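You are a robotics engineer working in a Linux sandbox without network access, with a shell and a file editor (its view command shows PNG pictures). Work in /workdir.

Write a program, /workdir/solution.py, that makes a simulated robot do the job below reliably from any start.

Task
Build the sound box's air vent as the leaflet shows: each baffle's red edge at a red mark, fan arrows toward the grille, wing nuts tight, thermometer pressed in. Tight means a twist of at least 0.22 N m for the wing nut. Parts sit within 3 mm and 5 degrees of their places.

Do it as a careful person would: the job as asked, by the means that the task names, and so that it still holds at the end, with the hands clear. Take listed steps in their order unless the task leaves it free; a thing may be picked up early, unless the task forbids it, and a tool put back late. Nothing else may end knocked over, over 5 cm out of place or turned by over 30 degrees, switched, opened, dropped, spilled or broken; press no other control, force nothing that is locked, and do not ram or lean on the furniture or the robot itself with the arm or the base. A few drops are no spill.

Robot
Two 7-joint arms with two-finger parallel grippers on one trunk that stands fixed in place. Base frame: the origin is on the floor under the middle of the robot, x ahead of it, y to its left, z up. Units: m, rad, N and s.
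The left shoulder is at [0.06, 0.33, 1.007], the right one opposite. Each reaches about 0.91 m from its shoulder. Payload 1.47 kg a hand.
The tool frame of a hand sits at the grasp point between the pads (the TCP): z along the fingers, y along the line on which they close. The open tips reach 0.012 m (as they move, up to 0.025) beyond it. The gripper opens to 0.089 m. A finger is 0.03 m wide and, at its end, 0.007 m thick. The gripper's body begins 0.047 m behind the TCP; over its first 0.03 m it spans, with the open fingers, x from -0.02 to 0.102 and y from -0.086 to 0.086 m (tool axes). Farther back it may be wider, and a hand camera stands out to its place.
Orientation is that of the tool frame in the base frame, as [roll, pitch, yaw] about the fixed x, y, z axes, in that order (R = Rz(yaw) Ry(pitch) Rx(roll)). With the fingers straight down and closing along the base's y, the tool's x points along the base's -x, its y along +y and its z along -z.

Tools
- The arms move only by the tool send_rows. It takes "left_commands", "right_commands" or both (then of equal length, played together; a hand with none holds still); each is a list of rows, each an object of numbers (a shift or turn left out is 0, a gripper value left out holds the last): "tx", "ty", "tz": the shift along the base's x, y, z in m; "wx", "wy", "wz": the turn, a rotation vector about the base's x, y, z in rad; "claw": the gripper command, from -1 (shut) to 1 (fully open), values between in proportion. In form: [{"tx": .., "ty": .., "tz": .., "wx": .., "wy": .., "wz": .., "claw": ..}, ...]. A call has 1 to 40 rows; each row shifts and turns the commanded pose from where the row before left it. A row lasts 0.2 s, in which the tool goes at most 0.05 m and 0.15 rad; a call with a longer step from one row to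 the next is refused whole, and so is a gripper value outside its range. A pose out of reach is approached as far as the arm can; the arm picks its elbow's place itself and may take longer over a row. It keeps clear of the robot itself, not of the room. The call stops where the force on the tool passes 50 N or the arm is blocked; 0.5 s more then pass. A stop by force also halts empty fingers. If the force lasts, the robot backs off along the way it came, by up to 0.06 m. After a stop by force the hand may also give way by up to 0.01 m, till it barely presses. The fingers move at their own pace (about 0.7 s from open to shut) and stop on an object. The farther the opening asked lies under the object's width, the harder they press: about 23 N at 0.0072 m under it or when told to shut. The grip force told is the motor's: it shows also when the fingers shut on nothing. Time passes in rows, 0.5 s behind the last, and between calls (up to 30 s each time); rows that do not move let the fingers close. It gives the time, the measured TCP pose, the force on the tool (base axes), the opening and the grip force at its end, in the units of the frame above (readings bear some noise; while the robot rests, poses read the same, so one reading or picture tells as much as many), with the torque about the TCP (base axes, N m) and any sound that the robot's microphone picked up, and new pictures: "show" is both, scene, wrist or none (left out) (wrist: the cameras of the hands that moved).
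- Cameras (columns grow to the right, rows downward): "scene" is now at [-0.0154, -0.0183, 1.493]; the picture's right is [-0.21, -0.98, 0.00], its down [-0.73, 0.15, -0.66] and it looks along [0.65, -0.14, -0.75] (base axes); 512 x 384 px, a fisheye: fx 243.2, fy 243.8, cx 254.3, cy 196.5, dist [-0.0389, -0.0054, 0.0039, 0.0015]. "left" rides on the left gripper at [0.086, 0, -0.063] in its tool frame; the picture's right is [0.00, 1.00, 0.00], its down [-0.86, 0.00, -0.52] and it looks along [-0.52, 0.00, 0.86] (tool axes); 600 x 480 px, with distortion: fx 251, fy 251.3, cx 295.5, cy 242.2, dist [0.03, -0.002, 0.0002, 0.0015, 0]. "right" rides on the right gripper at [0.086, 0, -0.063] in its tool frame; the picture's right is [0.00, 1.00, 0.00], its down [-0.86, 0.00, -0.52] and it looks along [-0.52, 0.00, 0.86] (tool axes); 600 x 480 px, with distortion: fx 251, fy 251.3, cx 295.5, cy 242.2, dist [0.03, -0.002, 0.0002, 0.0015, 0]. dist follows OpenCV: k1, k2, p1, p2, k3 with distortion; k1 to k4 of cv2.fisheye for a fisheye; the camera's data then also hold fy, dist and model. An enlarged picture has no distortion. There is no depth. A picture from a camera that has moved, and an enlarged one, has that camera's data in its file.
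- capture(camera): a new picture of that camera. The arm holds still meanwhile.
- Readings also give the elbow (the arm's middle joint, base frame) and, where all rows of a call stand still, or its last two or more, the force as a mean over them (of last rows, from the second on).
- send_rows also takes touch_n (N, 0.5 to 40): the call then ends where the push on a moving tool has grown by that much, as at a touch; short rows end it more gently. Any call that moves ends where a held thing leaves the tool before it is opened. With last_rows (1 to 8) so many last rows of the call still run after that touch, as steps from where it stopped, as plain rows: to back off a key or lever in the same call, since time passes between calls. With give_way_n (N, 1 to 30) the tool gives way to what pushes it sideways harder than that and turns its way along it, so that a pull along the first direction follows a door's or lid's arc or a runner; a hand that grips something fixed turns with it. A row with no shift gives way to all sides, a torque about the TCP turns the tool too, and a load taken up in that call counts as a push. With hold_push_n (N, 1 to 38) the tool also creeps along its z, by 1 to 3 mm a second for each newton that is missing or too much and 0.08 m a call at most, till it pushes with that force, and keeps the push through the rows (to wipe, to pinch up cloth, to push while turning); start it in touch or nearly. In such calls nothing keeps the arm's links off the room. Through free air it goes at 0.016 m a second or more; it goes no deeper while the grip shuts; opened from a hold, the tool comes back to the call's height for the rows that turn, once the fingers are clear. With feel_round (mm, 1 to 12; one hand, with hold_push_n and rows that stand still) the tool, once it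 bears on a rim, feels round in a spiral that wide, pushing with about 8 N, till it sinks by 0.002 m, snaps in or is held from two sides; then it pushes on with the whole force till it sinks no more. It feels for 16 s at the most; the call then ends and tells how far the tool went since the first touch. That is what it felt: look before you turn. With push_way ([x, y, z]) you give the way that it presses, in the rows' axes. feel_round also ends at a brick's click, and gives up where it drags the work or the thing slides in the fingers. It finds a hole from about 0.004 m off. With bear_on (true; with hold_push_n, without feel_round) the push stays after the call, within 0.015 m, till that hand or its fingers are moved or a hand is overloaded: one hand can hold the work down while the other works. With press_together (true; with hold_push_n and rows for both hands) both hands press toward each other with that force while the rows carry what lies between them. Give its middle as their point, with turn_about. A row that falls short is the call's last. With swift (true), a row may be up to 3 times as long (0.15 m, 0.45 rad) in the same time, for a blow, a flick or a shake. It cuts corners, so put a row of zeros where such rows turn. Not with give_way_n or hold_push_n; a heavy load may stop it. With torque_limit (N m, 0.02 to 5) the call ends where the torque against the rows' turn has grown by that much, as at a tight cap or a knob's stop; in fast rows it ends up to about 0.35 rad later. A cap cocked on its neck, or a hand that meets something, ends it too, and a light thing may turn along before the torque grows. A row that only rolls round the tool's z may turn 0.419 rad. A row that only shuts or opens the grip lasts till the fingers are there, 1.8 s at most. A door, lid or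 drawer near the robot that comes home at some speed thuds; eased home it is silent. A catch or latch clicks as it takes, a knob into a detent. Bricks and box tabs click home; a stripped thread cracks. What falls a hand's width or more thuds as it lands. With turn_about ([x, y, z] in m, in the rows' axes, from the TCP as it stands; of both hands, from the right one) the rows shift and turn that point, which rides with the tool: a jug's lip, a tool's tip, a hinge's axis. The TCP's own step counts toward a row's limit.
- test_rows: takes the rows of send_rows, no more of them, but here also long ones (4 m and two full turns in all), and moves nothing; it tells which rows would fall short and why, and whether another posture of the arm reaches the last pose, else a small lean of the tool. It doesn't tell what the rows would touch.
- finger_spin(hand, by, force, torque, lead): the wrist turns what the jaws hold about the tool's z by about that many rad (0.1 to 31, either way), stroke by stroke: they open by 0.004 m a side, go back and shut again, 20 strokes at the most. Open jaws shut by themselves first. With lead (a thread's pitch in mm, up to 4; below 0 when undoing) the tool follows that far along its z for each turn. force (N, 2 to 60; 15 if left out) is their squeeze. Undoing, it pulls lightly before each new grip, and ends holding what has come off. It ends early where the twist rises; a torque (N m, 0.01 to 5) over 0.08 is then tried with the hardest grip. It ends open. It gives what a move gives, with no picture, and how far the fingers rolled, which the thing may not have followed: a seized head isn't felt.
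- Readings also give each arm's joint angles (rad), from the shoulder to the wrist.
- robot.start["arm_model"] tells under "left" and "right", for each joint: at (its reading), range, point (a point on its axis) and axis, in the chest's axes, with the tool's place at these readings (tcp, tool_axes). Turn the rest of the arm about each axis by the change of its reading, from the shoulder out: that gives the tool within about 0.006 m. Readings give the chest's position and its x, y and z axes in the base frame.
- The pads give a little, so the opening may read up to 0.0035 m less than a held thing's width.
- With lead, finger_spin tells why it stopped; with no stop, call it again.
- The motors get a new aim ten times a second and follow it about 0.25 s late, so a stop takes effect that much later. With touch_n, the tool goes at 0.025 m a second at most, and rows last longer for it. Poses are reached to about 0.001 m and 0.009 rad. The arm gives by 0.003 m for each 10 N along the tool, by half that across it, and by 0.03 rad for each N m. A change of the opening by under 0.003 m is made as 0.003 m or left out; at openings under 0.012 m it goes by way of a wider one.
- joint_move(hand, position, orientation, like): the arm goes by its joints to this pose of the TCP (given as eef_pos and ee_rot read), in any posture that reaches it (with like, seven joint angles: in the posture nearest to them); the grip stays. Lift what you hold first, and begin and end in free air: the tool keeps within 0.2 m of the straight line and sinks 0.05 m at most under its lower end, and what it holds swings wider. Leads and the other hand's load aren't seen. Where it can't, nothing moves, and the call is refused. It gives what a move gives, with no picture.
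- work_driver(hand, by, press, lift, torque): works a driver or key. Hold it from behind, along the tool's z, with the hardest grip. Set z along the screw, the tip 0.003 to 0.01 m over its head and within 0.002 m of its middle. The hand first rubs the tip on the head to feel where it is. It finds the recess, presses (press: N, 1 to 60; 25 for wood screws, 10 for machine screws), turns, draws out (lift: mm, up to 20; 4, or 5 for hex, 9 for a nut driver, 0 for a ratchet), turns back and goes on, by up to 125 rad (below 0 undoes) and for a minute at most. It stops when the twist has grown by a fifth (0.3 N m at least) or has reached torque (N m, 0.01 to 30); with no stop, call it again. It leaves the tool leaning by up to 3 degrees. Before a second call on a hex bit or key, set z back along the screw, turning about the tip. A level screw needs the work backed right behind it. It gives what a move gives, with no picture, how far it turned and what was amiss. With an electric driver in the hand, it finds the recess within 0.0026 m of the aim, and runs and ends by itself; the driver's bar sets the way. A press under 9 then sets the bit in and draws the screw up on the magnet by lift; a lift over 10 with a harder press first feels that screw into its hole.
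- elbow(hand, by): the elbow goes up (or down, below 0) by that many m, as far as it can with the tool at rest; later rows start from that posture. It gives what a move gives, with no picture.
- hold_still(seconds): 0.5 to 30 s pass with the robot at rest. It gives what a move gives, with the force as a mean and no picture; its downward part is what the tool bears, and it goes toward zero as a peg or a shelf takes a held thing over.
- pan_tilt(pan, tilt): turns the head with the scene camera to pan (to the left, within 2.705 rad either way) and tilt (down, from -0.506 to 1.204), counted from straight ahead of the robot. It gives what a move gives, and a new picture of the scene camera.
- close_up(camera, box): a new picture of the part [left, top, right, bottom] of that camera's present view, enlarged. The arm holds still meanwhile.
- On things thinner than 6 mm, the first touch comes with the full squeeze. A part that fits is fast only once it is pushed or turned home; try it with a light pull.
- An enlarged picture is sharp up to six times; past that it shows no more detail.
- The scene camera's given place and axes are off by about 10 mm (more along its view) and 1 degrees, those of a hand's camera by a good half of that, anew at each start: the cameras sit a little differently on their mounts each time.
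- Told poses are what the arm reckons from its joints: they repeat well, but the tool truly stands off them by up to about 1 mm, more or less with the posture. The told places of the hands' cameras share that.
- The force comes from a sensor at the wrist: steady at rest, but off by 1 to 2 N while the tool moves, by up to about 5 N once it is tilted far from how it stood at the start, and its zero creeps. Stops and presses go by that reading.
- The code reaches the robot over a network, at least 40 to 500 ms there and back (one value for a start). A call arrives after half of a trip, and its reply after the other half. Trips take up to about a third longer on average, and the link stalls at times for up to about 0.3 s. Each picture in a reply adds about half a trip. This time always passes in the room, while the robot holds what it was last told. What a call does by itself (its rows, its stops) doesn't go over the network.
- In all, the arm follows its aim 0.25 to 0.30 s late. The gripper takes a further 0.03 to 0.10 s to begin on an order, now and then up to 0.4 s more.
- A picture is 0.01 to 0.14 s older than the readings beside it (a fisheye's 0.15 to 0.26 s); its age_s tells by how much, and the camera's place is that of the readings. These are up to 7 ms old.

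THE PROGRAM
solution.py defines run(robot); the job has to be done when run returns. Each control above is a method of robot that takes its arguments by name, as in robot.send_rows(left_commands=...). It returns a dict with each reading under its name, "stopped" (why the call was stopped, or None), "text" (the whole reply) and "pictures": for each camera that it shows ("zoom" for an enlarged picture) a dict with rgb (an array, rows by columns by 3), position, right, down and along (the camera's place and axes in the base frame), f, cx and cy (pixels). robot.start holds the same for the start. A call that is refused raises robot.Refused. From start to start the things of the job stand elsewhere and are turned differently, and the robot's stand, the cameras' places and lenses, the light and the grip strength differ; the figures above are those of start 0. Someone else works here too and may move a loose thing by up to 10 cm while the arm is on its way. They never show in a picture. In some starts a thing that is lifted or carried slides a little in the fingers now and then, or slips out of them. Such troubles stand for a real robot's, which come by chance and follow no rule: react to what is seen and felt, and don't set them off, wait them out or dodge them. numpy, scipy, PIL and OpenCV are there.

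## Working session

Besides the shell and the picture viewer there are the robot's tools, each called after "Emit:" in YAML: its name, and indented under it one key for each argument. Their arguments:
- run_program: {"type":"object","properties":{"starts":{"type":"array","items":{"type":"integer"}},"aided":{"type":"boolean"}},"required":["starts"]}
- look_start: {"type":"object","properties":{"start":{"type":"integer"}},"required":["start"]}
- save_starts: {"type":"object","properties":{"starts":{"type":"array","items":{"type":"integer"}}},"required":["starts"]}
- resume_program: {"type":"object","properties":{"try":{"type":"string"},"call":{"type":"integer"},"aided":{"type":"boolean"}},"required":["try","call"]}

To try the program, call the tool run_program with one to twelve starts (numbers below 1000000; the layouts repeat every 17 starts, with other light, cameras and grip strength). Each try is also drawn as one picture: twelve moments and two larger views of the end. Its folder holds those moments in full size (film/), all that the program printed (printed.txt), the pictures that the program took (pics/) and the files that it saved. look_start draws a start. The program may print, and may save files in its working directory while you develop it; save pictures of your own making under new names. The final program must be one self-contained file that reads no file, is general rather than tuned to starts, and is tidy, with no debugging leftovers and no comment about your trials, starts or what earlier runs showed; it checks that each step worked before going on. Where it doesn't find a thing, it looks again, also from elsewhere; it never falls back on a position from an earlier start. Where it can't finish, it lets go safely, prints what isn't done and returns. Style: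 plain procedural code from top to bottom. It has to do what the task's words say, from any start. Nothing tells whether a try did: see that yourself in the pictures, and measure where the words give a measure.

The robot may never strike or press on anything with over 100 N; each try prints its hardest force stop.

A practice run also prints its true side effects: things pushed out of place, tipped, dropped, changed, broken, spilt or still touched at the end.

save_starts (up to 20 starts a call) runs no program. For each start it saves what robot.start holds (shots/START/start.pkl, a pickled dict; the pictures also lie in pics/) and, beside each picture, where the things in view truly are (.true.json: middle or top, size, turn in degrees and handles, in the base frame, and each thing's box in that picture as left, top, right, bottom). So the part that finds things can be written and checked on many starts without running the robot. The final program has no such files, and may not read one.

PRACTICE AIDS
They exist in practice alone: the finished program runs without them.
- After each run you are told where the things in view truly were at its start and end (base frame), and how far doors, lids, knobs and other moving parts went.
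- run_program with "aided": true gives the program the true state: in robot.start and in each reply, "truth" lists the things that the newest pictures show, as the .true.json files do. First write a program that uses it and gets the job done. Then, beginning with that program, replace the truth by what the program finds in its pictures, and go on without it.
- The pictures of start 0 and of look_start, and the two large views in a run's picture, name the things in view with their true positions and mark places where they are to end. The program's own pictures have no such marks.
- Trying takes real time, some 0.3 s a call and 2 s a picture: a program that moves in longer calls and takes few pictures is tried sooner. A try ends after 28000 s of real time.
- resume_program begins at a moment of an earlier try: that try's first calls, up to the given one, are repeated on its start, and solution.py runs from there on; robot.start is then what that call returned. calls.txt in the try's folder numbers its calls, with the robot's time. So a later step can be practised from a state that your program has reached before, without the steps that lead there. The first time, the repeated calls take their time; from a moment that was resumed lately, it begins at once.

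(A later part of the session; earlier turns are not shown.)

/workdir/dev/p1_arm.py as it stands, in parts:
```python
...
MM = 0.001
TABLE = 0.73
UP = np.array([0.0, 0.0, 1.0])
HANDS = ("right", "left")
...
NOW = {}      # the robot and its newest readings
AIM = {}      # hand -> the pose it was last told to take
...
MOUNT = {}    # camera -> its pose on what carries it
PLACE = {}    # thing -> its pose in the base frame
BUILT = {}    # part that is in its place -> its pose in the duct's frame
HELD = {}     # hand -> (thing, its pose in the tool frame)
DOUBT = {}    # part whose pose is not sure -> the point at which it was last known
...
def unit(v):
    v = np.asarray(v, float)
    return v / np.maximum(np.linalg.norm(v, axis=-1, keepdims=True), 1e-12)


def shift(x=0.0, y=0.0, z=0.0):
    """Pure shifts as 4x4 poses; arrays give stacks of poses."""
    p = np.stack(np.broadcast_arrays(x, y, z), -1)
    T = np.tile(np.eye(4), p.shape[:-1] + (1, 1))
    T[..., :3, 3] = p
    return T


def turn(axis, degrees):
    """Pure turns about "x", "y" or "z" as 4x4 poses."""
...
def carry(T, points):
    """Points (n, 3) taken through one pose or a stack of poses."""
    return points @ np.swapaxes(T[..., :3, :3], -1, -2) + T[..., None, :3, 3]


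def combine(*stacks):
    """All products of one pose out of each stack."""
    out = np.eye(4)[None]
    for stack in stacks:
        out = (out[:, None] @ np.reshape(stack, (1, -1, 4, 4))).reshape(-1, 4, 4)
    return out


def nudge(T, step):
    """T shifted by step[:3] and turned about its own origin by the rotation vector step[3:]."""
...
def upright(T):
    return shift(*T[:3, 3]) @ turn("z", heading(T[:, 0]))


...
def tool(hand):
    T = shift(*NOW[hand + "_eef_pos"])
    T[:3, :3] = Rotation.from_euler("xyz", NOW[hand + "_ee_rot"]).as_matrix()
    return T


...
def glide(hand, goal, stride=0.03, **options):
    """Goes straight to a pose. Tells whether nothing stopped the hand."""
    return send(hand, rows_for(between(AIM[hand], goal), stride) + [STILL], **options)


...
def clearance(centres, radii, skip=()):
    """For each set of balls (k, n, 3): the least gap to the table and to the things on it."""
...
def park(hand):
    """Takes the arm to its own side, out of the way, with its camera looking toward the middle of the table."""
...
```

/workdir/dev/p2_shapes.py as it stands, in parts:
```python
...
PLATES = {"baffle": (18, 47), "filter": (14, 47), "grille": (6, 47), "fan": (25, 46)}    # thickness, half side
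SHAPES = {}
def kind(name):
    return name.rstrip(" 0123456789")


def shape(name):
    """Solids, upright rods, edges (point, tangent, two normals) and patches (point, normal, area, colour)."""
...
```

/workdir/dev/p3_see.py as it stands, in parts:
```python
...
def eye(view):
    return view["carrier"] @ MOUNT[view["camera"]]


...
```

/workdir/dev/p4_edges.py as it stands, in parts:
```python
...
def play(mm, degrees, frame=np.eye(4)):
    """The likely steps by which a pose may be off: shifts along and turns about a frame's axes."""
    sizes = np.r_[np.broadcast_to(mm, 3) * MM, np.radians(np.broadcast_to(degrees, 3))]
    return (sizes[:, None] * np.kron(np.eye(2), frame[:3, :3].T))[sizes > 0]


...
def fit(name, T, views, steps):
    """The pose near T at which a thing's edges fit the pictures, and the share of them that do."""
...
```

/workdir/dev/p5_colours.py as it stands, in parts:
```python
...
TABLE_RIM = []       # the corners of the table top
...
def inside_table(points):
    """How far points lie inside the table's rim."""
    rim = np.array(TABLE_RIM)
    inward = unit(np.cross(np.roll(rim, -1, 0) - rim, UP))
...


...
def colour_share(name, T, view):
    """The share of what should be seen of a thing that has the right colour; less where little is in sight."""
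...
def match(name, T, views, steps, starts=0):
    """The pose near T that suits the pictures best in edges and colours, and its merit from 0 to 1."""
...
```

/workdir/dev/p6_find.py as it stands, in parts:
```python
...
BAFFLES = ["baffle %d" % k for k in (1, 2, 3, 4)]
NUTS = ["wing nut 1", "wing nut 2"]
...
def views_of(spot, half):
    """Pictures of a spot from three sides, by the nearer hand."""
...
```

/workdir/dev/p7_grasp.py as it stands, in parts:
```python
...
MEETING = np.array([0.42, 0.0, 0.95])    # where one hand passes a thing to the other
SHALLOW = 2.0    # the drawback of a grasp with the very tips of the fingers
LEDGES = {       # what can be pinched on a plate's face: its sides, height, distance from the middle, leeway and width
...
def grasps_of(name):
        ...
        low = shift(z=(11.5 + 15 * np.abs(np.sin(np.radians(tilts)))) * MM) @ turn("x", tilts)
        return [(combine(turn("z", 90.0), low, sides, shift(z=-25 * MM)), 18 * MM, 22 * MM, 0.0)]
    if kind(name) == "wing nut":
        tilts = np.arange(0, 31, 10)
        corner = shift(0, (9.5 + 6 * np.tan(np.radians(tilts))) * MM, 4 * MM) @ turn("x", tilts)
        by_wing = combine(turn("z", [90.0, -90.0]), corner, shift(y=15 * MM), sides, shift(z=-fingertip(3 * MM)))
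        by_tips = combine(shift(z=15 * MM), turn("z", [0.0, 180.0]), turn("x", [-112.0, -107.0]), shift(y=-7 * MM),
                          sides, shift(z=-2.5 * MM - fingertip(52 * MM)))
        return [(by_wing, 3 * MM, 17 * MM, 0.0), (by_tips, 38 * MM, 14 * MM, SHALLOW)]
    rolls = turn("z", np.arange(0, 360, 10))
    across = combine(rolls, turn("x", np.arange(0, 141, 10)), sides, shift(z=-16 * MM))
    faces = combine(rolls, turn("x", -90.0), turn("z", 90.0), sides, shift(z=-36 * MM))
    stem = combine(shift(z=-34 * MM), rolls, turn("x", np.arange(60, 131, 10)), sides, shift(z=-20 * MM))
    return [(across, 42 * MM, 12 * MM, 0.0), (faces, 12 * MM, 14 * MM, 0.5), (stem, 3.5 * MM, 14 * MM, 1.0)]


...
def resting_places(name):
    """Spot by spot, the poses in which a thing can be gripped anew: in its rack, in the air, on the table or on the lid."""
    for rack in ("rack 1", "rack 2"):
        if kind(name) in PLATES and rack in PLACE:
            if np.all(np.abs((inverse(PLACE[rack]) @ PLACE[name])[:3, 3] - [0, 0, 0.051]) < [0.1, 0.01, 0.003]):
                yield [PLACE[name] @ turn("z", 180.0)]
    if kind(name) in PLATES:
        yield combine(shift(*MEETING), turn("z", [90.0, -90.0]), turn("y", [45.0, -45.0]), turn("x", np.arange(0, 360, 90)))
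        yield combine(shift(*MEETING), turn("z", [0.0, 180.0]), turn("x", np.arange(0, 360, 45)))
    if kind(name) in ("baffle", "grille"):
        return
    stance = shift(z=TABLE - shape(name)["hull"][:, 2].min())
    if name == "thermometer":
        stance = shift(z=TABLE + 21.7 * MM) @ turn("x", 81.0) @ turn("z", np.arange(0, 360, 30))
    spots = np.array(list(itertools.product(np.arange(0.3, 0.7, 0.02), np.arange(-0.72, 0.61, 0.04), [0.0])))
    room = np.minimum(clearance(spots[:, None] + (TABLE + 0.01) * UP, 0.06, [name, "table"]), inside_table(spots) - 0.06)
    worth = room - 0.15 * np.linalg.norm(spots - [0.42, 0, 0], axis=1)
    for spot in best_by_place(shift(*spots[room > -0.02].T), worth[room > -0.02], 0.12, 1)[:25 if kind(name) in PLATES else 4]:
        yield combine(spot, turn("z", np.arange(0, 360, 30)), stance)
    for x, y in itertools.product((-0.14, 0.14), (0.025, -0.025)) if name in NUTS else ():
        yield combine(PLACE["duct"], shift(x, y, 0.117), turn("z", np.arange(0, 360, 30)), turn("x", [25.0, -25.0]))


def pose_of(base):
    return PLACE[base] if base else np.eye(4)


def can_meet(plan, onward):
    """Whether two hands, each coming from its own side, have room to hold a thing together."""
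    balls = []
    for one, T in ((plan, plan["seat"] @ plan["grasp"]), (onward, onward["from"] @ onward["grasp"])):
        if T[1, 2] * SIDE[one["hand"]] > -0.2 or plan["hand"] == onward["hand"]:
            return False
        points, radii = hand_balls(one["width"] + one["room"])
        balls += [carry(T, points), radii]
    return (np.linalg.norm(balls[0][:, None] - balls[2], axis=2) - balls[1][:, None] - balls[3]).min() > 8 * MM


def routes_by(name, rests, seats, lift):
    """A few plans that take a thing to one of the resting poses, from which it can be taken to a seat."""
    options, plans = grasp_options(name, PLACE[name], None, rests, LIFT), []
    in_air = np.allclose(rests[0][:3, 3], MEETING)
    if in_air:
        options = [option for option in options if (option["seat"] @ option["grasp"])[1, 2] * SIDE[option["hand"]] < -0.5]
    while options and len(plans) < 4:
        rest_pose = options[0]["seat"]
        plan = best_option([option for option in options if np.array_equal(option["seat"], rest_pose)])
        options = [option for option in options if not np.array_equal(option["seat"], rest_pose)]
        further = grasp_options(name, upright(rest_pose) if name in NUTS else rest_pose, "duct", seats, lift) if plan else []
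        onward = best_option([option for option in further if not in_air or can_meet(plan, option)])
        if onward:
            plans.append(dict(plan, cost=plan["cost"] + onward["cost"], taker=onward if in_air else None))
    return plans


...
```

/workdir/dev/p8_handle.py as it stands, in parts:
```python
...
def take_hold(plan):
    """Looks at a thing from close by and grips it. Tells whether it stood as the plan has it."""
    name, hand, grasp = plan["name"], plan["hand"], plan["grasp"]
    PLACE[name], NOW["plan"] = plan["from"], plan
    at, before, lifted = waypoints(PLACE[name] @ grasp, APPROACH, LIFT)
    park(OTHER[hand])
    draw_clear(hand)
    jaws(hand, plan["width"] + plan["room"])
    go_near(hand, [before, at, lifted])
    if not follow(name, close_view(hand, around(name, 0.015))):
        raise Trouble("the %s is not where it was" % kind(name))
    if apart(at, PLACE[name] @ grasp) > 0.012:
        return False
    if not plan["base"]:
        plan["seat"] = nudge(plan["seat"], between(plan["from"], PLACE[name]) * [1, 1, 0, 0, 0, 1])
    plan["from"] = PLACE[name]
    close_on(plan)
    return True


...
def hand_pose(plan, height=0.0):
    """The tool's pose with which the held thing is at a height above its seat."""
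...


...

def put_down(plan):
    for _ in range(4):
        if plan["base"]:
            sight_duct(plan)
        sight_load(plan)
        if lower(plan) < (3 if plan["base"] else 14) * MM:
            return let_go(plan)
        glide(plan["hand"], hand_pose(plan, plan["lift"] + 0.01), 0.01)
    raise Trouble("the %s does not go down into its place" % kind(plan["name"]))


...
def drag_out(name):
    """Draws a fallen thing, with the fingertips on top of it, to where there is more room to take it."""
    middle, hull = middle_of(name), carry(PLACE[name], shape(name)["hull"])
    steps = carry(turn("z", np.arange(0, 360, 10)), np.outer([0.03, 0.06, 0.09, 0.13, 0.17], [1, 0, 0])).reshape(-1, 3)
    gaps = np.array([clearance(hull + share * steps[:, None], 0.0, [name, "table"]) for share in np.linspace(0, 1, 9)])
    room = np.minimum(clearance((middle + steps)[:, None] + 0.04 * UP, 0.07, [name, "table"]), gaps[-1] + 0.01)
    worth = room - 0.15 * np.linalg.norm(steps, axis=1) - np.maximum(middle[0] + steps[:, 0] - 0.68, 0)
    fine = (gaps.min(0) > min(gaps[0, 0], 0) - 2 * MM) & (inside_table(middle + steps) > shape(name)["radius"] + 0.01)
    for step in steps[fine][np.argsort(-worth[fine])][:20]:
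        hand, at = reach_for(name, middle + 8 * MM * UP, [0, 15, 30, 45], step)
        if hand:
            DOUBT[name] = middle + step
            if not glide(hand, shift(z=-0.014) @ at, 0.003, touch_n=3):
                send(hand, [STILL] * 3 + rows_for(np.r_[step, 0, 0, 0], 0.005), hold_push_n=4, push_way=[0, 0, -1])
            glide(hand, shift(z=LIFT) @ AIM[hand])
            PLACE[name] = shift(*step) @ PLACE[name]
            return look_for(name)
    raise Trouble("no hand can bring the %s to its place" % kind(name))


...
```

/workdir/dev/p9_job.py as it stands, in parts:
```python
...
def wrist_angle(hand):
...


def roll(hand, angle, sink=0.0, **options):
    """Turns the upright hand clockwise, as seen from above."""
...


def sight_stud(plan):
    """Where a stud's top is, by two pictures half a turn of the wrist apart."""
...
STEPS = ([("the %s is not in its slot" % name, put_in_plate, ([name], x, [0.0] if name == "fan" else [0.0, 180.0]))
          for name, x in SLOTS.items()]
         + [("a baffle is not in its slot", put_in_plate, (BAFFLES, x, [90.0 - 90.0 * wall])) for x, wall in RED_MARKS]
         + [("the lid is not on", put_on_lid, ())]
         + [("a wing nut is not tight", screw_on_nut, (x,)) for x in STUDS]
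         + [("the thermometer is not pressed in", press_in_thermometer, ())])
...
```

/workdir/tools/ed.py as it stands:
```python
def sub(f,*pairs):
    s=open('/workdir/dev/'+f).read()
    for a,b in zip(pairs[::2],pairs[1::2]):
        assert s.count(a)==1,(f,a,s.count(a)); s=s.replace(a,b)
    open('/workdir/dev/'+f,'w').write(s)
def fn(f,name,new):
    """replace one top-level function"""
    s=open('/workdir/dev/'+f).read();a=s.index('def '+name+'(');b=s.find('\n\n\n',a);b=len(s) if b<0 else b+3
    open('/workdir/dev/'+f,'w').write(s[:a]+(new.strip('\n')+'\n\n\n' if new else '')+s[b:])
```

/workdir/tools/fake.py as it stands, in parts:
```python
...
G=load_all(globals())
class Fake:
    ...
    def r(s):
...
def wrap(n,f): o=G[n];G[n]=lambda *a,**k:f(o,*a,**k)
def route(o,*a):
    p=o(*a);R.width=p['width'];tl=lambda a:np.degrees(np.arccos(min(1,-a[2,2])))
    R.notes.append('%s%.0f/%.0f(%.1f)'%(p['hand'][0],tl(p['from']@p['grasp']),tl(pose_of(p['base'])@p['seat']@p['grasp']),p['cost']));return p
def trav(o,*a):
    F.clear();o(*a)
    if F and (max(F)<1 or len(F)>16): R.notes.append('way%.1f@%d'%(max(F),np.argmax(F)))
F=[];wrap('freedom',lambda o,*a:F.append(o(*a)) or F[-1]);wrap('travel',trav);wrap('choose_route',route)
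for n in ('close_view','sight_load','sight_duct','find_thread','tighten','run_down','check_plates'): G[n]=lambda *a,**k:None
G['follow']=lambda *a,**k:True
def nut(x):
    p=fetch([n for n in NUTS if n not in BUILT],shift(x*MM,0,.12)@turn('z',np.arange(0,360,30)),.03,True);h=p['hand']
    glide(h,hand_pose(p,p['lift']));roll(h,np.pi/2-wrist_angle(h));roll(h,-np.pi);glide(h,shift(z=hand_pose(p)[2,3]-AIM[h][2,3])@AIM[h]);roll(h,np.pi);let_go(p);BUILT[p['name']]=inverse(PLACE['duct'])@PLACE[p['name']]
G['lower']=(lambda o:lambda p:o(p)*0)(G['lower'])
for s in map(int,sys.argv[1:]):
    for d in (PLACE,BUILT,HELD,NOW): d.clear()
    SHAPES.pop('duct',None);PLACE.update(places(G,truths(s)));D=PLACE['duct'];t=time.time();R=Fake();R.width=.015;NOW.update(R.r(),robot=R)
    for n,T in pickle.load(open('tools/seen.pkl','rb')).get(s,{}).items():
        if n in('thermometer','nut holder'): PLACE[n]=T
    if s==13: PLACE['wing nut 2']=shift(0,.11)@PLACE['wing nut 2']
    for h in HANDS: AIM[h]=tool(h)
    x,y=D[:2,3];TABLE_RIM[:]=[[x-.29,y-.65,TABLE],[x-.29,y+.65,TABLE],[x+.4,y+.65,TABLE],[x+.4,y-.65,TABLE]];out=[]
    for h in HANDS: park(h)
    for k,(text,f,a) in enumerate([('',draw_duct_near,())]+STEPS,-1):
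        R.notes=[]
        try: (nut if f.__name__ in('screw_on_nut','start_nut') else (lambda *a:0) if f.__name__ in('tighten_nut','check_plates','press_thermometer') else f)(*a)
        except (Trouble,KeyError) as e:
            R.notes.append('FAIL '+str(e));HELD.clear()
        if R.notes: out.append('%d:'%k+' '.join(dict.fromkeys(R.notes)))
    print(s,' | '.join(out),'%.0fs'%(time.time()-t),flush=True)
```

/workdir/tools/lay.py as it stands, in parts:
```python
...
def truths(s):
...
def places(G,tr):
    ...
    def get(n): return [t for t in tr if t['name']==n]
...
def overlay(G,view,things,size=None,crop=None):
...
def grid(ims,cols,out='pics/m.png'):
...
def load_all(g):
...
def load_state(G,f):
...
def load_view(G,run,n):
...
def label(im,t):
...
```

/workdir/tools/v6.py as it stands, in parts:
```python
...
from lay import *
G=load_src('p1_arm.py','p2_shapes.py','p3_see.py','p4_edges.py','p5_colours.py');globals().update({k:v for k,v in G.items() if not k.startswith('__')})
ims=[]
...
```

```bash
cd /workdir; python3 - <<'EOF'
import sys;sys.path.insert(0,'tools')
from ed import *
sub('p8_handle.py','''    if not plan["base"]:
        plan["seat"] = nudge''','''    if not plan["base"] and not plan.get("taker"):
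        plan["seat"] = nudge''')
s=open('tools/fake.py').read()
s=s[:s.index('def route(o')]+'''def route(o,*a):
    p=o(*a);tl=lambda a:np.degrees(np.arccos(min(1,-a[2,2])))
    for q in (p,p.get('taker')) if p else ():
        if q: R.notes.append('%s%s%.0f/%.0f(%.1f)'%('>'*(q is not p),q['hand'][0],tl(q['from']@q['grasp']),tl(pose_of(q['base'])@q['seat']@q['grasp']),q['cost']))
    return p
def trav(o,*a):
    F.clear();o(*a)
    if F and (max(F)<1 or len(F)>16): R.notes.append('way%.1f@%d'%(max(F),np.argmax(F)))
def clos(o,p): R.width=p['width'];o(p)
def reach(o,*a): R.width=1e-4;R.notes.append('DRAG%.0f'%(1e3*np.linalg.norm(a[3])) if len(a)>3 else '');return o(*a)
F=[];wrap('freedom',lambda o,*a:F.append(o(*a)) or F[-1]);wrap('travel',trav);wrap('choose_route',route);wrap('close_on',clos);wrap('reach_for',reach)
for n in ('close_view','sight_load','sight_duct'): G[n]=lambda *a,**k:None
G['follow']=lambda *a,**k:True
G['fit']=lambda n,T,*a:(T,1);G['caught']=lambda h:True
def thread(p): sight_stud(p);glide(p['hand'],hand_pose(p))
def down(p): h=p['hand'];roll(h,np.pi/2-wrist_angle(h));roll(h,-np.pi);glide(h,shift(z=-.005)@AIM[h]);roll(h,np.pi)
def look(n):
    DOUBT.pop(n,None);T=PLACE.pop(n);views_of(np.r_[T[:2,3],TABLE+.05],.1);PLACE[n]=upright(T) if n in NUTS and T[2,2]>.8 else T
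G['find_thread']=thread;G['run_down']=down;G['look_for']=look
G['lower']=(lambda o:lambda p:o(p)*0)(G['lower'])
DROP=os.environ.get('DROP')
def drop(k,rng):
    n=(['filter','fan','grille']+[b for b in BAFFLES if b not in BUILT][:1]*4+[None])[k] if k<7 else None if k==7 else [b for b in NUTS if b not in BUILT][0] if k<10 else 'thermometer'
    while n:
        st=shift(z=PLATES[kind(n)][0]/2e3)@turn('y',rng.choice([90.,-90])) if k<7 else shift(z=.0068)@turn('x',112.) if k<10 else shift(z=.0216)@turn('x',72.7)
        p=PLACE[n][:2,3]+rng.uniform(0,.8)*(PLACE['duct'][:2,3]-PLACE[n][:2,3])+rng.normal(size=2)*.05
        T=shift(*p,TABLE)@turn('z',rng.uniform(0,360))@st;H=carry(T,shape(n)['hull'])
        if clearance(H[None],0.,['table',n])[0]>0 and inside_table(H).min()>0: PLACE[n]=T;R.notes.append('[%.2f %.2f]'%tuple(p));return
for s in map(int,sys.argv[1:]):
    for d in (PLACE,BUILT,HELD,NOW): d.clear()
    SHAPES.pop('duct',None);PLACE.update(places(G,truths(s)));D=PLACE['duct'];t=time.time();R=Fake();R.width=.015;NOW.update(R.r(),robot=R)
    for n,T in pickle.load(open('tools/seen.pkl','rb')).get(s,{}).items():
        if n in('thermometer','nut holder'): PLACE[n]=T
    if s==13: PLACE['wing nut 2']=shift(0,.11)@PLACE['wing nut 2']
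    for h in HANDS: AIM[h]=tool(h);MOUNT[h]=pickle.load(open('runs/017_start2/end.pkl','rb'))['MOUNT'][h]
    x,y=D[:2,3];TABLE_RIM[:]=[[x-.29,y-.65,TABLE],[x-.29,y+.65,TABLE],[x+.4,y+.65,TABLE],[x+.4,y-.65,TABLE]];out=[]
    for h in HANDS: park(h)
    for k,(text,f,a) in enumerate([('',draw_duct_near,())]+STEPS,-1):
        R.notes=[];t1=time.time();home=dict(PLACE)
        if DROP and k>=0: drop(k,np.random.default_rng([int(DROP),s,k]))
        state=dict(PLACE)
        for again in (0,1) if DROP else (0,):
            try: f(*a);break
            except Trouble as e:
                pickle.dump(dict(PLACE=state,BUILT=dict(BUILT),TABLE_RIM=TABLE_RIM,now={k:v for k,v in NOW.items() if k!='robot'},closed='lid' in BUILT),open('/tmp/fail_%d_%d.pkl'%(s,k),'wb'))
                R.notes.append('FAIL '+str(e));HELD.clear();PLACE.update(home)
        if R.notes: out.append('%d:'%k+' '.join(dict.fromkeys(R.notes))+(' %.0fs'%(time.time()-t1) if time.time()-t1>15 else ''))
    print(s,' | '.join(out),'%.0fs'%(time.time()-t),flush=True)
'''
open('tools/fake.py','w').write(s)
EOF
export OMP_NUM_THREADS=1; (DROP=1 python3 tools/fake.py 0 1 2 > /tmp/f1.txt 2>&1 &  DROP=1 python3 tools/fake.py 3 4 14 > /tmp/f2.txt 2>&1; wait); cat /tmp/f1.txt /tmp/f2.txt | grep -v Gimbal
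```

```text
0 0:[0.64 -0.25] DRAG30 DRAG60 DRAG90 FAIL no hand can bring the filter to its place r15/15(0.7) 26s | 1:[0.52 -0.63] r0/45(5.6) >l48/20(2.6) | 2:[0.69 -0.41] r0/45(6.8) >l46/10(2.6) | 3:[0.71 0.18] l0/45(4.5) >r45/5(1.1) | 4:[0.71 0.15] l0/45(4.4) >r46/10(1.2) | 5:[0.72 0.17] l0/45(4.2) >r45/0(1.1) | 6:[0.71 0.19] l0/45(4.3) >r45/5(1.2) | 7:r10/10(0.4) | 8:[0.81 -0.24] r20/20(1.2) r30/30(1.5) FAIL the wing nut could not be taken the right way r20/20(1.3) 24s | 9:[0.86 -0.39] r20/20(1.4) r30/30(1.6) FAIL the wing nut could not be taken the right way r20/20(1.5) 20s | 10:[0.69 -0.49] r34/40(1.7)  106s
1 0:[0.47 -0.23] r0/45(7.8) >l52/30(3.7) | 1:[0.44 -0.59] r0/45(5.2) >l45/0(2.1) | 2:[0.48 -0.26] r0/45(6.4) >l45/5(2.6) | 3:[0.60 0.22] l0/45(4.2) >r45/0(1.1) | 4:[0.69 0.03] l15/15(0.7) JUMP1.2-draw_clear | 5:[0.68 -0.02] r20/20(0.6) | 6:[0.73 -0.07] DRAG30 DRAG170 l0/45(4.3) >r45/0(1.2) | 7:r0/0(0.2) | 8:[0.59 -0.30] r0/0(0.4) | 9:[0.47 -0.26] DRAG90 r5/82(8.0) JUMP1.0-close_on l0/0(0.4) | 10:[0.54 -0.40] r33/40(1.5)  61s
2 0:[0.72 -0.25] r0/45(6.6) >l52/30(3.1) | 1:[0.69 -0.26] r0/45(5.3) >l46/10(2.2) | 2:[0.71 -0.25] r0/45(6.5) >l57/50(2.8) | 3:[0.56 0.09] l25/25(0.9) | 4:[0.57 0.14] l15/15(0.8) | 5:[0.60 0.20] l0/45(5.0) >r45/0(1.1) | 6:[0.56 0.13] r0/45(4.3) >l46/10(1.2) | 7:r5/5(0.2) | 8:[0.61 -0.29] r0/0(0.4) | 9:[0.60 -0.26] DRAG170 l0/87(8.2) l0/0(0.4) | 10:[0.75 -0.15] DRAG130 r10/70(2.3)  49s
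3 0:[0.52 -0.33] r0/90(8.4) JUMP0.9-draw_clear r15/15(0.7) 20s | 1:[0.68 -0.67] r0/45(6.3) >l45/0(2.1) | 2:[0.52 -0.32] r0/45(5.0) >l45/0(1.8) JUMP0.7-draw_clear | 3:[0.70 -0.08] r5/5(0.9) | 4:[0.71 -0.11] r0/45(5.5) >l47/15(2.0) | 5:[0.68 0.04] l0/45(4.7) >r45/0(1.1) | 6:[0.45 0.41] l0/45(4.2) >r45/0(1.1) | 7:r5/5(0.3) JUMP0.6-close_on JUMP0.7-draw_clear | 8:[0.50 -0.35] r5/82(7.9) r0/0(0.4) | 9:[0.58 -0.37] DRAG170 way1.0@43 way1.0@33 r5/82(7.9) r0/0(0.4) | 10:[0.79 -0.36] r17/9(2.1) l23/60(1.9)  17s 84s
4 0:[0.73 -0.21] r0/45(6.9) >l48/20(2.7) 18s | 1:[0.41 -0.48] r0/45(5.2) >l45/0(2.1) | 2:[0.71 -0.09] r0/45(5.6) >l45/0(1.5) | 3:[0.54 0.25] l15/15(0.6) | 4:[0.48 0.30] l0/45(4.3) >r45/5(1.2) | 5:[0.55 0.26] l0/45(4.9) >r45/0(1.1) | 6:[0.53 0.29] l0/45(4.5) >r46/10(1.2) | 7:l0/0(0.2) | 8:[0.52 -0.15] r0/0(0.4) | 9:[0.51 -0.02] DRAG90 way1.0@23 l0/87(7.9) l0/0(0.4) | 10:[0.72 -0.12] r10/70(3.2)  59s
14 0:[0.43 -0.31] r0/45(5.7) >l45/5(2.5) | 1:[0.44 -0.49] r0/45(6.1) >l52/30(3.0) | 2:[0.74 -0.22] r0/45(6.1) >l55/35(2.3) | 3:[0.55 0.12] l5/5(0.3) | 4:[0.56 0.10] l0/45(4.7) >r45/0(1.1) | 5:[0.74 0.25] l0/45(4.5) >r46/10(1.5) | 6:[0.75 0.21] l0/45(4.9) >r45/0(1.1) | 7:r5/5(0.2) | 8:[0.71 -0.23] r10/10(0.8) l30/30(1.5) r30/30(1.5) FAIL the wing nut could not be taken the right way 19s | 9:[0.69 -0.29] r0/0(0.3) | 10:[0.79 -0.38] r20/13(2.1) l31/50(1.7)  17s 77s
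```

```bash
cd /workdir; python3 - <<'EOF'
import sys;sys.path.insert(0,'tools')
from ed import *
sub('p7_grasp.py','''    for x, y in itertools.product((-0.14, 0.14), (0.025, -0.025)) if name in NUTS else ():
        yield combine(PLACE["duct"], shift(x, y, 0.117), turn("z", np.arange(0, 360, 30)), turn("x", [25.0, -25.0]))''',
'''    rocking = shift(z=3 * MM) @ turn("x", [25.0, -25.0]) if PLACE[name][2, 2] < 0.5 else np.eye(4)
    for x, y in itertools.product((-0.14, 0.14), (0.025, -0.025)) if name in NUTS else ():
        yield combine(PLACE["duct"], shift(x, y, 0.114), turn("z", np.arange(0, 360, 30)), rocking)''')
EOF
cat > tools/top.py <<'EOF'
"""top.py pkl... : top views of states"""
import sys;sys.path.insert(0,'tools')
from lay import *
G=load_all(globals());ims=[]
for f in sys.argv[1:]:
    load_state(G,f);im=np.full((400,700,3),255,np.uint8);px=lambda P:np.c_[350-P[:,1]*450,400-(P[:,0]-.2)*450].astype(np.int32)
    cv2.polylines(im,[px(np.array(TABLE_RIM))],True,(200,100,0))
    for n,T in PLACE.items():
        H=px(carry(T,shape(n)['hull']));cv2.polylines(im,[cv2.convexHull(H)],True,(0,0,0));cv2.putText(im,n,tuple(int(x) for x in H.mean(0)),0,.35,(0,0,255))
    ims.append(label(im,f))
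grid(ims,min(2,len(ims)))
EOF
python3 tools/top.py /tmp/fail_0_0.pkl
```

```text
(no output)
```

View /workdir/pics/m.png

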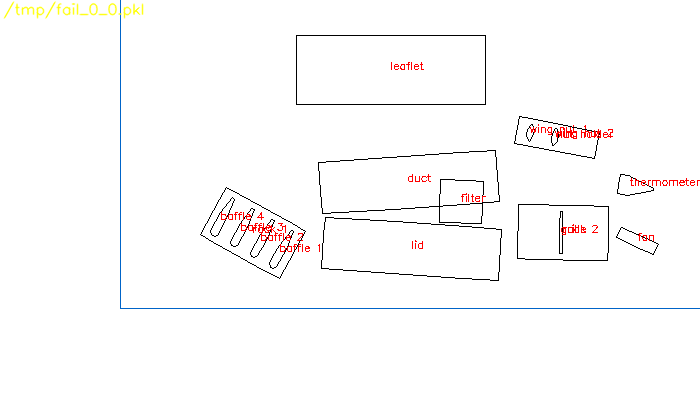

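```bash
cd /workdir; python3 - <<'EOF'
import sys;sys.path.insert(0,'tools')
from ed import *
sub('p8_handle.py','''    steps = carry(turn("z", np.arange(0, 360, 10)), np.outer''','''    hull[:, 2] = np.maximum(hull[:, 2], hull[:, 2].min() + 4.5 * MM)
    steps = carry(turn("z", np.arange(0, 360, 10)), np.outer''',
'''    room = np.minimum(clearance((middle + steps)[:, None] + 0.04 * UP, 0.07, [name, "table"]), gaps[-1] + 0.01)
    worth = room - 0.15 * np''','''    room = np.minimum(clearance((middle + steps)[:, None] + 0.1 * UP, 0.07, [name, "table"]), gaps[-1])
    worth = np.minimum(room, 0.025) - 0.1 * np''')
s=open('tools/fake.py').read()
s=s.replace("H=carry(T,shape(n)['hull'])\n","H=carry(T,shape(n)['hull']);H[:,2]=TABLE+.0045\n")
open('tools/fake.py','w').write(s)
EOF
export OMP_NUM_THREADS=1; (DROP=2 python3 tools/fake.py 0 5 6 7 8 9 > /tmp/f1.txt 2>&1 &  DROP=2 python3 tools/fake.py 10 11 12 13 15 16 > /tmp/f2.txt 2>&1; wait); cat /tmp/f1.txt /tmp/f2.txt | grep -v Gimbal | sed 's/ [lr]0\/45([0-9.]*) >[lr][0-9]*\/[0-9]*([0-9.]*)/ H/g'
```

```text
0 0:[0.69 -0.39] r0/90(10.4) FAIL no free way for the right arm r15/15(0.7) 16s | 1:[0.53 -0.68] H | 2:[0.69 -0.40] H | 3:[0.68 0.14] H | 4:[0.69 0.14] H | 5:[0.69 0.15] H | 6:[0.73 0.23] H | 7:r10/10(0.4) | 8:[0.75 -0.41] r20/20(1.2) r30/30(1.5) FAIL the wing nut could not be taken the right way r20/20(1.3) 26s | 9:[0.84 -0.31] r20/20(1.4) r30/30(1.6) FAIL the wing nut could not be taken the right way r20/20(1.5) 22s | 10:[0.72 -0.52] r19/70(2.6)  107s
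5 0:[0.46 -0.34] H JUMP0.9-draw_clear 59s | 1:[0.70 -0.49] H | 2:[0.53 -0.49] H 25s | 3:[0.74 0.29] H | 4:[0.58 0.37] l10/10(1.0) | 5:[0.65 0.32] H | 6:[0.65 0.30] H | 7:l20/20(0.7) | 8:[0.78 -0.07] r0/0(0.5) | 9:[0.77 0.02] DRAG170 DRAG130 DRAG90 DRAG60 DRAG30 FAIL no hand can bring the wing nut to its place | 10:[0.83 -0.34] r33/40(2.2)  116s
6 0:[0.60 -0.20] H | 1:[0.70 -0.48] H | 2:[0.60 -0.16] H | 3:[0.67 0.26] H | 4:[0.66 0.23] H | 5:[0.64 0.25] l20/20(1.0) JUMP1.0-close_on | 6:[0.64 0.25] H | 7:l20/20(0.7) | 8:[0.81 -0.24] r0/0(0.5) | 9:[0.81 -0.21] DRAG170 DRAG130 DRAG90 DRAG60 FAIL no hand can bring the wing nut to its place r5/82(8.0) l0/0(0.4) | 10:[0.88 -0.37] r43/13(3.7) l21/60(1.7)  73s
7 0:[0.70 -0.36] H | 1:[0.75 -0.41] H | 2:[0.73 -0.30] H | 3:[0.67 0.13] r10/10(0.6) | 4:[0.70 0.17] H | 5:[0.40 0.19] H JUMP0.9-close_on JUMP0.9-bring | 6:[0.41 0.16] H JUMP0.6-close_on | 7:r0/0(0.2) | 8:[0.69 -0.17] r0/0(0.4) | 9:[0.54 -0.11] DRAG90 way1.0@72 l5/82(7.9) l0/0(0.5) | 10:[0.67 -0.50] r16/60(1.8)  65s
8 0:[0.42 -0.34] H JUMP0.8-draw_clear | 1:[0.59 -0.74] H | 2:[0.46 -0.36] H | 3:[0.57 0.12] H | 4:[0.53 0.23] H | 5:[0.65 0.12] H | 6:[0.52 0.14] H | 7:r0/0(0.2) | 8:[0.72 -0.23] r0/0(0.4) | 9:[0.72 -0.11] DRAG30 DRAG170 FAIL the wing nut could not be taken the right way r0/87(8.3) r0/0(0.4) | 10:[0.77 -0.41] r23/50(1.5)  66s
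9 0:[0.52 -0.29] H 16s | 1:[0.49 -0.39] H | 2:[0.62 -0.49] H | 3:[0.65 0.27] H | 4:[0.80 0.28] l0/90(10.3) >r55/35(3.4) 19s | 5:[0.71 0.27] H | 6:[0.81 0.33] DRAG130 H | 7:l20/20(1.0) | 8:[0.85 -0.13] r0/0(0.7) | 9:[0.79 -0.06] DRAG30 FAIL no hand can bring the wing nut to its place DRAG170 DRAG130 DRAG90 | 10:[0.75 -0.51] r19/70(2.8)  75s
10 0:[0.47 -0.20] H JUMP0.7-draw_clear | 1:[0.40 -0.59] H | 2:[0.47 -0.21] H | 3:[0.59 0.23] H | 4:[0.34 0.32] H | 5:[0.56 0.21] H | 6:[0.58 0.19] H | 7:r0/0(0.2) | 8:[0.48 -0.12] r5/82(7.7) r0/0(0.4) | 9:[0.49 -0.27] DRAG60 l5/82(7.8) r0/0(0.4) | 10:[0.68 -0.41] r24/50(1.6)  74s
11 0:[0.40 -0.34] H JUMP1.3-close_on | 1:[0.54 -0.63] H | 2:[0.41 -0.32] H JUMP0.7-close_on 19s | 3:[0.63 0.23] H | 4:[0.62 0.21] l15/15(0.9) | 5:[0.75 0.07] H | 6:[0.65 0.24] H | 7:r0/0(0.2) | 8:[0.55 -0.24] r0/0(0.4) | 9:[0.55 -0.19] r5/82(8.2) l0/0(0.4) | 10:[0.75 -0.29] r22/60(2.2)  68s
12 0:[0.75 -0.26] H 25s | 1:[0.41 -0.43] H JUMP0.8-close_on | 2:[0.42 -0.31] H 17s | 3:[0.72 0.25] H | 4:[0.75 0.22] H | 5:[0.69 0.19] H | 6:[0.71 0.36] H | 7:r0/0(0.2) | 8:[0.61 -0.26] r0/0(0.4) | 9:[0.55 -0.26] DRAG90 way0.5@16 r5/82(9.2) l0/0(0.4) | 10:[0.80 -0.43] r26/13(2.9) l31/50(1.7)  96s
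13 0:[0.75 -0.21] r0/90(10.4) way0.7@9 r15/15(0.7) 96s | 1:[0.44 -0.69] H | 2:[0.75 -0.35] H 16s | 3:[0.65 0.10] r15/15(1.6) | 4:[0.65 0.13] H way0.7@2 | 5:[0.53 0.12] H | 6:[0.59 0.13] H | 7:r0/0(0.2) | 8:[0.77 -0.34] r5/82(8.3) r0/0(0.3) | 9:[0.53 -0.26] DRAG60 way0.7@38 r5/82(8.3) r0/0(0.7) | 10:[0.59 -0.52] r17/9(2.5) l31/50(1.6)  170s
15 0:[0.52 -0.29] r0/90(9.9) way1.0@26 r0/0(0.7) 25s | 1:[0.50 -0.23] H | 2:[0.53 -0.29] H JUMP0.8-draw_clear | 3:[0.64 0.20] H | 4:[0.67 0.23] H | 5:[0.65 0.18] H | 6:[0.47 0.41] H | 7:r0/0(0.3) | 8:[0.52 -0.34] r0/0(0.4) | 9:[0.54 -0.29] DRAG60 r5/82(7.9) r0/0(0.4) | 10:[0.74 -0.21] r20/13(3.1) l31/50(1.8)  16s 92s
16 0:[0.50 -0.35] H | 1:[0.47 -0.36] H JUMP0.8-close_on | 2:[0.48 -0.35] H | 3:[0.37 0.25] H | 4:[0.66 0.10] H | 5:[0.62 0.13] H | 6:[0.62 0.16] H | 7:r5/5(0.3) JUMP0.9-close_on | 8:[0.54 -0.40] r0/0(0.4) | 9:[0.52 -0.34] DRAG90 way0.5@31 r5/82(9.8) r0/0(0.4) | 10:[0.66 -0.54] r29/50(2.2)  65s
```

```bash
cd /workdir; export OMP_NUM_THREADS=1; (python3 tools/fake.py 0 1 2 3 4 5 6 7 8 > /tmp/f1.txt 2>&1 &  python3 tools/fake.py 9 10 11 12 13 14 15 16 > /tmp/f2.txt 2>&1; wait); cat /tmp/f1.txt /tmp/f2.txt | grep -v Gimbal | sed 's/| [0-7]:[lr][0-9]*\/[0-9]*([0-9.]*) //g'
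```

```text
0 0:r15/15(0.7) | 8:r20/20(1.2) r20/20(1.3) r30/30(1.5) FAIL the wing nut could not be taken the right way 17s | 9:r20/20(1.4) r20/20(1.5) r30/30(1.6) FAIL the wing nut could not be taken the right way | 10:r33/40(1.5)  42s
1 0:r0/0(0.7) JUMP2.2-bring | 8:r0/0(0.4) | 9:r0/0(0.5) | 10:r23/50(1.5)  16s
2 0:r0/0(0.7) JUMP1.1-close_on | 8:r0/0(0.4) | 9:r10/10(0.9) l30/30(1.5) FAIL the wing nut could not be taken the right way | 10:r19/70(2.4)  20s
3 0:r0/0(0.7) JUMP0.6-close_on JUMP0.6-close_on JUMP0.7-draw_clear | 8:r0/0(0.4) | 9:r0/0(0.4) | 10:r22/60(2.5)  13s
4 0:r0/0(0.7) | 8:r0/0(0.4) | 9:r10/10(0.9) l30/30(1.6) r30/30(1.5) l30/30(1.5) FAIL the wing nut could not be taken the right way | 10:r20/13(2.3) l21/60(1.8)  30s
5 0:r15/15(0.7) | 8:r0/0(0.5) | 9:r10/10(0.8) r30/30(1.5) FAIL the wing nut could not be taken the right way | 10:r33/40(1.8)  13s
6 0:r5/5(0.7) JUMP0.7-draw_clear JUMP0.7-bring JUMP1.2-draw_clear | 8:r0/0(0.5) | 9:DRAG90 r0/0(0.7) l30/30(1.6) FAIL the wing nut could not be taken the right way | 10:r43/30(2.1)  15s
7 0:r0/0(0.7) | 8:r0/0(0.4) | 9:r0/0(1.0) | 10:r9/10(0.3)  11s
8 0:r0/0(0.7) JUMP0.9-close_on | 8:r0/0(0.4) | 9:r0/0(0.4) | 10:r34/9(2.8) l31/50(1.6)  24s
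9 0:r15/15(0.7) >r55/35(3.5) 38s | 8:r0/0(0.7) | 9:r20/20(1.0) r30/30(1.5) FAIL the wing nut could not be taken the right way | 10:r17/9(2.0) l21/60(1.8)  64s
10 0:r0/0(0.7) | 8:r0/0(0.4) | 9:r0/0(0.4) | 10:r25/50(1.7)  15s
11 0:r0/0(0.7) | 8:r0/0(0.4) | 9:r0/0(0.8) | 10:r17/9(2.1) l21/60(1.8)  18s 28s
12 0:r0/0(0.7) JUMP0.8-close_on | 8:r0/0(0.4) | 9:r10/10(0.9) r30/30(1.5) l30/30(1.5) FAIL the wing nut could not be taken the right way | 10:r17/9(2.4) l31/50(1.6)  25s
13 0:r0/0(0.7) | 8:r0/0(0.3) | 9:r0/0(0.6) | 10:r19/70(2.6)  12s
14 0:r25/25(1.2) | 8:r10/10(0.8) l30/30(1.5) FAIL the wing nut could not be taken the right way | 9:r0/0(0.3) | 10:r50/49(5.4) r21/60(1.8)  34s
15 0:r0/0(0.7) JUMP1.3-close_on JUMP0.7-close_on | 8:r0/0(0.4) | 9:r0/0(0.4) | 10:r34/40(1.7)  14s
16 0:r0/0(0.8) JUMP0.9-close_on | 8:r0/0(0.4) | 9:r0/0(0.4) | 10:r33/40(1.5)  12s
```

```bash
cd /workdir; for r in 018_start48 018_start47 018_start49 018_start43 016_start8 016_start11 016_start12; do echo $r; grep -h "thermometer" runs/$r/log.txt | grep -v "('s', [0-9]*)\] share.*follow\|SEARCH\|STEP" | tail -9 | grep -v "follow thermometer \[('s'"| cut -c1-190; done
```

```text
018_start48
[603 1125] fit sight_load thermometer [('r', 603)] share 0.52 d (0.0 0.5 0.5 | 0.3 0.2 0.2) ERR(-0.2 0.7 0.2 yaw 37 tilt 81/80)
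[603 1125] fit sight_load thermometer [('r', 603)] share 0.55 d (0.1 -0.1 5.6 | 0.3 -0.1 -0.1) ERR(-0.0 0.6 -0.1 yaw 37 tilt 81/80)
[605 1133] LOWER thermometer -0.8
[607 1135] PLAN thermometer right to duct cost 1.9 grasp (-13.0 4.7 8.0 | 180.0 -60.0 -20.0) 0.8s
[616 1145] fit follow thermometer [('r', 616)] share 0.57 d (-2.8 3.6 0.3 | 0.0 0.0 -3.7) ERR(0.2 3.3 4.1 yaw 43 tilt 81/73)
[629 1163] fit sight_load thermometer [('r', 627), ('l', 628), ('s', 629)] share 0.45 d (-0.2 0.5 -0.1 | 4.0 -7.4 0.0) ERR(-1.0 2.1 -1.8 yaw 20 tilt 8/8)
[629 1163] fit sight_load thermometer [('r', 627), ('l', 628), ('s', 629)] share 0.47 d (-0.1 0.1 6.1 | 0.0 -0.1 -0.0) ERR(-1.1 2.2 -1.8 yaw 20 tilt 8/8)
[631 1175] LOWER thermometer -2.4
[646 1201] fit follow thermometer [('r', 646)] share 0.78 d (1.0 -0.3 0.3 | 0.0 -0.2 2.5) ERR(-0.3 -0.3 0.5 yaw 50 tilt 0/0)
018_start47
[530 1126] PLAN thermometer right to duct cost 2.6 grasp (-5.1 14.1 5.5 | -180.0 -70.0 -70.0) 0.5s
[537 1137] fit follow thermometer [('r', 537)] share 0.73 d (1.5 -0.5 0.0 | 0.0 0.0 -1.0) ERR(0.2 0.3 -0.7 yaw -59 tilt 72/73)
[551 1159] fit sight_load thermometer [('r', 549), ('l', 550)] share 0.50 d (1.7 -1.9 -4.8 | 0.2 -0.3 -0.0) ERR(1.5 -2.2 -4.6 yaw -79 tilt 0/2)
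[551 1159] fit sight_load thermometer [('r', 549), ('l', 550)] share 0.55 d (-0.2 0.2 6.5 | 0.9 0.3 0.7) ERR(1.1 -1.6 -4.1 yaw -78 tilt 1/2)
[553 1172] LOWER thermometer -3.2
[569 1200] fit follow thermometer [('r', 569)] share 0.73 d (0.3 -1.1 -0.2 | -0.1 0.1 -0.1) ERR(0.1 -0.2 0.2 yaw -27 tilt 0/0)
018_start49
[726 1614] PLAN thermometer right to duct cost 2.0 grasp (1.8 10.1 12.3 | 180.0 40.0 80.0) 0.3s
[733 1625] fit follow thermometer [('r', 733)] share 0.57 d (-8.6 -2.9 -0.6 | -0.3 -0.2 1.1) ERR(0.8 1.0 -0.8 yaw 0 tilt 74/73)
[747 1646] fit sight_load thermometer [('r', 745), ('l', 746), ('s', 747)] share 0.37 d (0.5 -1.1 0.2 | -0.6 -0.9 0.0) ERR(-0.8 1.0 -0.2 yaw 1 tilt 1/1)
[747 1646] fit sight_load thermometer [('r', 745), ('l', 746), ('s', 747)] share 0.38 d (-0.5 -0.2 6.0 | 0.2 -0.4 0.0) ERR(-1.1 1.0 -0.1 yaw 1 tilt 1/1)
[749 1661] LOWER thermometer -1.1
[762 1688] fit follow thermometer [('r', 762)] share 0.81 d (1.6 -1.0 0.4 | -0.1 0.0 -0.3) ERR(1.6 0.3 0.1 yaw 59 tilt 0/0)
018_start43
[611 1054] PLAN thermometer left to duct cost 1.7 grasp (-2.4 13.6 8.0 | 180.0 -60.0 -80.0) 0.6s
[623 1073] fit follow thermometer [('l', 623)] share 0.66 d (1.3 2.6 -0.0 | -0.0 0.0 2.1) ERR(-0.8 -0.2 4.7 yaw -2 tilt 81/73)
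[637 1090] fit sight_load thermometer [('l', 635), ('r', 636), ('s', 637)] share 0.39 d (0.4 -0.2 -2.6 | -0.5 -1.2 -0.0) ERR(-3.5 1.1 -2.1 yaw -8 tilt 2/8)
[637 1090] fit sight_load thermometer [('l', 635), ('r', 636), ('s', 637)] share 0.41 d (-0.2 0.1 6.7 | 1.1 2.3 -0.0) ERR(-5.0 1.8 -1.4 yaw -8 tilt 1/8)
[639 1101] LOWER thermometer 49.3
[644 1102] fit sight_load thermometer [('l', 642), ('r', 643), ('s', 644)] share 0.40 d (0.3 -0.1 -0.5 | -1.6 -4.3 -0.1) ERR(0.1 -0.0 -2.9 yaw -9 tilt 5/5)
[644 1102] fit sight_load thermometer [('l', 642), ('r', 643), ('s', 644)] share 0.40 d (-0.0 -0.0 6.0 | -0.0 0.0 -0.0) ERR(0.1 -0.0 -2.9 yaw -9 tilt 5/5)
[646 1115] LOWER thermometer -3.3
[660 1139] fit follow thermometer [('l', 660)] share 0.71 d (0.9 -2.1 -0.2 | 0.1 -0.0 0.2) ERR(0.4 -0.9 0.0 yaw 21 tilt 1/0)
016_start8
[445 982] fit follow thermometer [('l', 445)] share 0.86 d (-0.1 4.8 0.1 | -0.0 -0.0 -0.6) ERR(0.7 1.6 3.8 yaw -3 tilt 81/73)
[445 982] fit follow thermometer [('l', 445)] share 0.89 d (-0.0 0.2 0.0 | -0.0 0.0 0.0) ERR(0.7 1.9 3.8 yaw -3 tilt 81/73)
[445 982] FOLLOW thermometer True colour 0.95
[458 1002] fit sight_load thermometer [('l', 456), ('r', 457), ('s', 458)] share 0.64 d (0.7 -0.4 -2.7 | -2.0 -3.0 -0.0) ERR(0.2 1.2 -3.5 yaw 3 tilt 4/8)
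[458 1002] fit sight_load thermometer [('l', 456), ('r', 457), ('s', 458)] share 0.74 d (-1.0 0.7 8.0 | -2.5 -3.8 -0.0) ERR(1.3 0.5 -1.2 yaw 3 tilt 8/8)
[460 1019] LOWER thermometer -3.5
[476 1055] fit follow thermometer [('r', 476)] share 0.94 d (-0.6 -0.2 -0.0 | -0.0 0.0 0.0) ERR(-0.3 -0.0 0.3 yaw 3 tilt 0/0)
[476 1055] fit follow thermometer [('r', 476)] share 0.94 d (0.0 -0.0 -0.0 | -0.0 0.0 0.0) ERR(-0.3 -0.1 0.3 yaw 3 tilt 0/0)
[476 1055] FOLLOW thermometer True colour 0.83
016_start11
[506 966] fit follow thermometer [('l', 506)] share 0.85 d (1.4 2.1 -0.2 | 0.0 -0.0 -0.6) ERR(1.2 -0.6 4.1 yaw 14 tilt 81/73)
[506 966] fit follow thermometer [('l', 506)] share 0.91 d (0.0 0.4 -0.1 | 0.0 0.0 0.9) ERR(0.7 -0.2 4.0 yaw 15 tilt 81/73)
[506 966] FOLLOW thermometer True colour 0.95
[520 984] fit sight_load thermometer [('l', 518), ('r', 519), ('s', 520)] share 0.68 d (-0.2 0.0 -0.1 | -6.9 2.0 0.0) ERR(-0.1 -0.7 -0.4 yaw 43 tilt 7/8)
[520 984] fit sight_load thermometer [('l', 518), ('r', 519), ('s', 520)] share 0.70 d (0.1 0.3 4.6 | -1.4 0.6 -0.1) ERR(-0.4 -1.2 -1.7 yaw 43 tilt 9/8)
[522 1000] LOWER thermometer -2.5
[535 1024] fit follow thermometer [('l', 535)] share 0.96 d (0.2 0.0 0.0 | 0.0 0.0 -0.1) ERR(1.1 -0.8 -0.3 yaw -14 tilt 0/0)
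[535 1024] fit follow thermometer [('l', 535)] share 0.96 d (0.0 -0.0 0.0 | 0.0 0.0 -0.1) ERR(1.1 -0.8 -0.3 yaw -14 tilt 0/0)
[535 1024] FOLLOW thermometer True colour 0.79
016_start12
[508 1239] fit follow thermometer [('l', 508)] share 0.82 d (-3.0 0.5 -0.2 | -0.0 0.0 0.8) ERR(-1.1 -0.8 5.3 yaw -15 tilt 81/73)
[508 1239] fit follow thermometer [('l', 508)] share 0.85 d (0.0 0.3 -0.2 | -0.0 -0.0 0.2) ERR(-1.2 -0.5 5.2 yaw -15 tilt 81/73)
[508 1239] FOLLOW thermometer True colour 0.90
[522 1262] fit sight_load thermometer [('l', 520), ('r', 521), ('s', 522)] share 0.60 d (0.2 -0.6 -3.6 | 0.5 0.8 0.0) ERR(-3.9 3.3 -1.4 yaw -43 tilt 1/7)
[522 1262] fit sight_load thermometer [('l', 520), ('r', 521), ('s', 522)] share 0.83 d (0.0 -0.5 6.3 | -4.7 -6.9 -0.5) ERR(0.1 0.1 -0.8 yaw -44 tilt 7/7)
[524 1281] LOWER thermometer -3.0
[537 1310] fit follow thermometer [('l', 537)] share 0.91 d (0.8 -1.1 -0.1 | 0.0 -0.0 0.1) ERR(-0.1 -0.7 -0.3 yaw -14 tilt 0/0)
[537 1310] fit follow thermometer [('l', 537)] share 0.90 d (-0.1 -0.5 -0.1 | 0.0 -0.0 0.0) ERR(-0.1 -1.1 -0.4 yaw -14 tilt 0/0)
[537 1310] FOLLOW thermometer True colour 0.81
```

```bash
cd /workdir; python3 - <<'EOF'
import sys;sys.path.insert(0,'tools')
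from ed import *
fn('p1_arm.py','upright','')
sub('p7_grasp.py','''def can_meet(''','''def settled(name, T):
    """The pose that a thing takes once it is let go: a nut rocks upright, the thermometer's tip sinks to the table."""
    if kind(name) not in RESTING_TILT:
        return T
    angle = np.radians(RESTING_TILT[kind(name)]) - np.arccos(min(T[2, 2], 1.0))
    return nudge(T, np.r_[0, 0, 0, angle * unit(np.cross(UP, T[:3, 2]))])


def can_meet(''','upright(rest_pose) if name in NUTS else rest_pose','settled(name, rest_pose)',
'''SHALLOW = 2.0''','''RESTING_TILT = {"wing nut": 0.0, "thermometer": 72.7}
SHALLOW = 2.0''',
'''        return [(by_wing, 3 * MM, 17 * MM, 0.0), (by_tips''','''        return [(by_wing, 3 * MM, 17 * MM, 0.0), (shift(z=3 * MM) @ by_wing, 3 * MM, 17 * MM, 0.3),
                (by_tips''')
sub('p8_handle.py','''            put_down(plan)
            if plan["shallow"]:''','''            put_down(plan)
            PLACE[plan["name"]] = settled(plan["name"], plan["seat"])
            if plan["shallow"]:''')
s=open('tools/fake.py').read().replace("upright(T) if n in NUTS and T[2,2]>.8 else T","T");open('tools/fake.py','w').write(s)
EOF
cat > /tmp/t.py <<'EOF'
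import sys,time;sys.path.insert(0,'tools')
from lay import *
G=load_all(globals());ims=[];n='thermometer'
for run,k in (('018_start49',733),('018_start47',537),('018_start49',745),('018_start47',549),('018_start49',746),('018_start49',762)):
    v=load_view(G,run,k)
    T,m=match(n,PLACE[n],[v],play(5,3),7);print(m,fit(n,T,[v],play(.1,.1))[1],colour_share(n,T,v))
    ims.append(overlay(G,v,[(n,T)],520,1.1))
grid(ims,3)
EOF
OMP_NUM_THREADS=1 python3 /tmp/t.py
```

```text
0.5678070060850128 0.7165354330708661 0.8012388
0.757932064459496 0.8969072164948454 0.8450507
0.22434901299439075 0.5748031496062992 0.39030582
0.8666666150093079 0.8305084745762712 0.99999994
0.34406541824340825 0.5645161290322581 0.61440253
0.978461503982544 1.0 0.9784615
```

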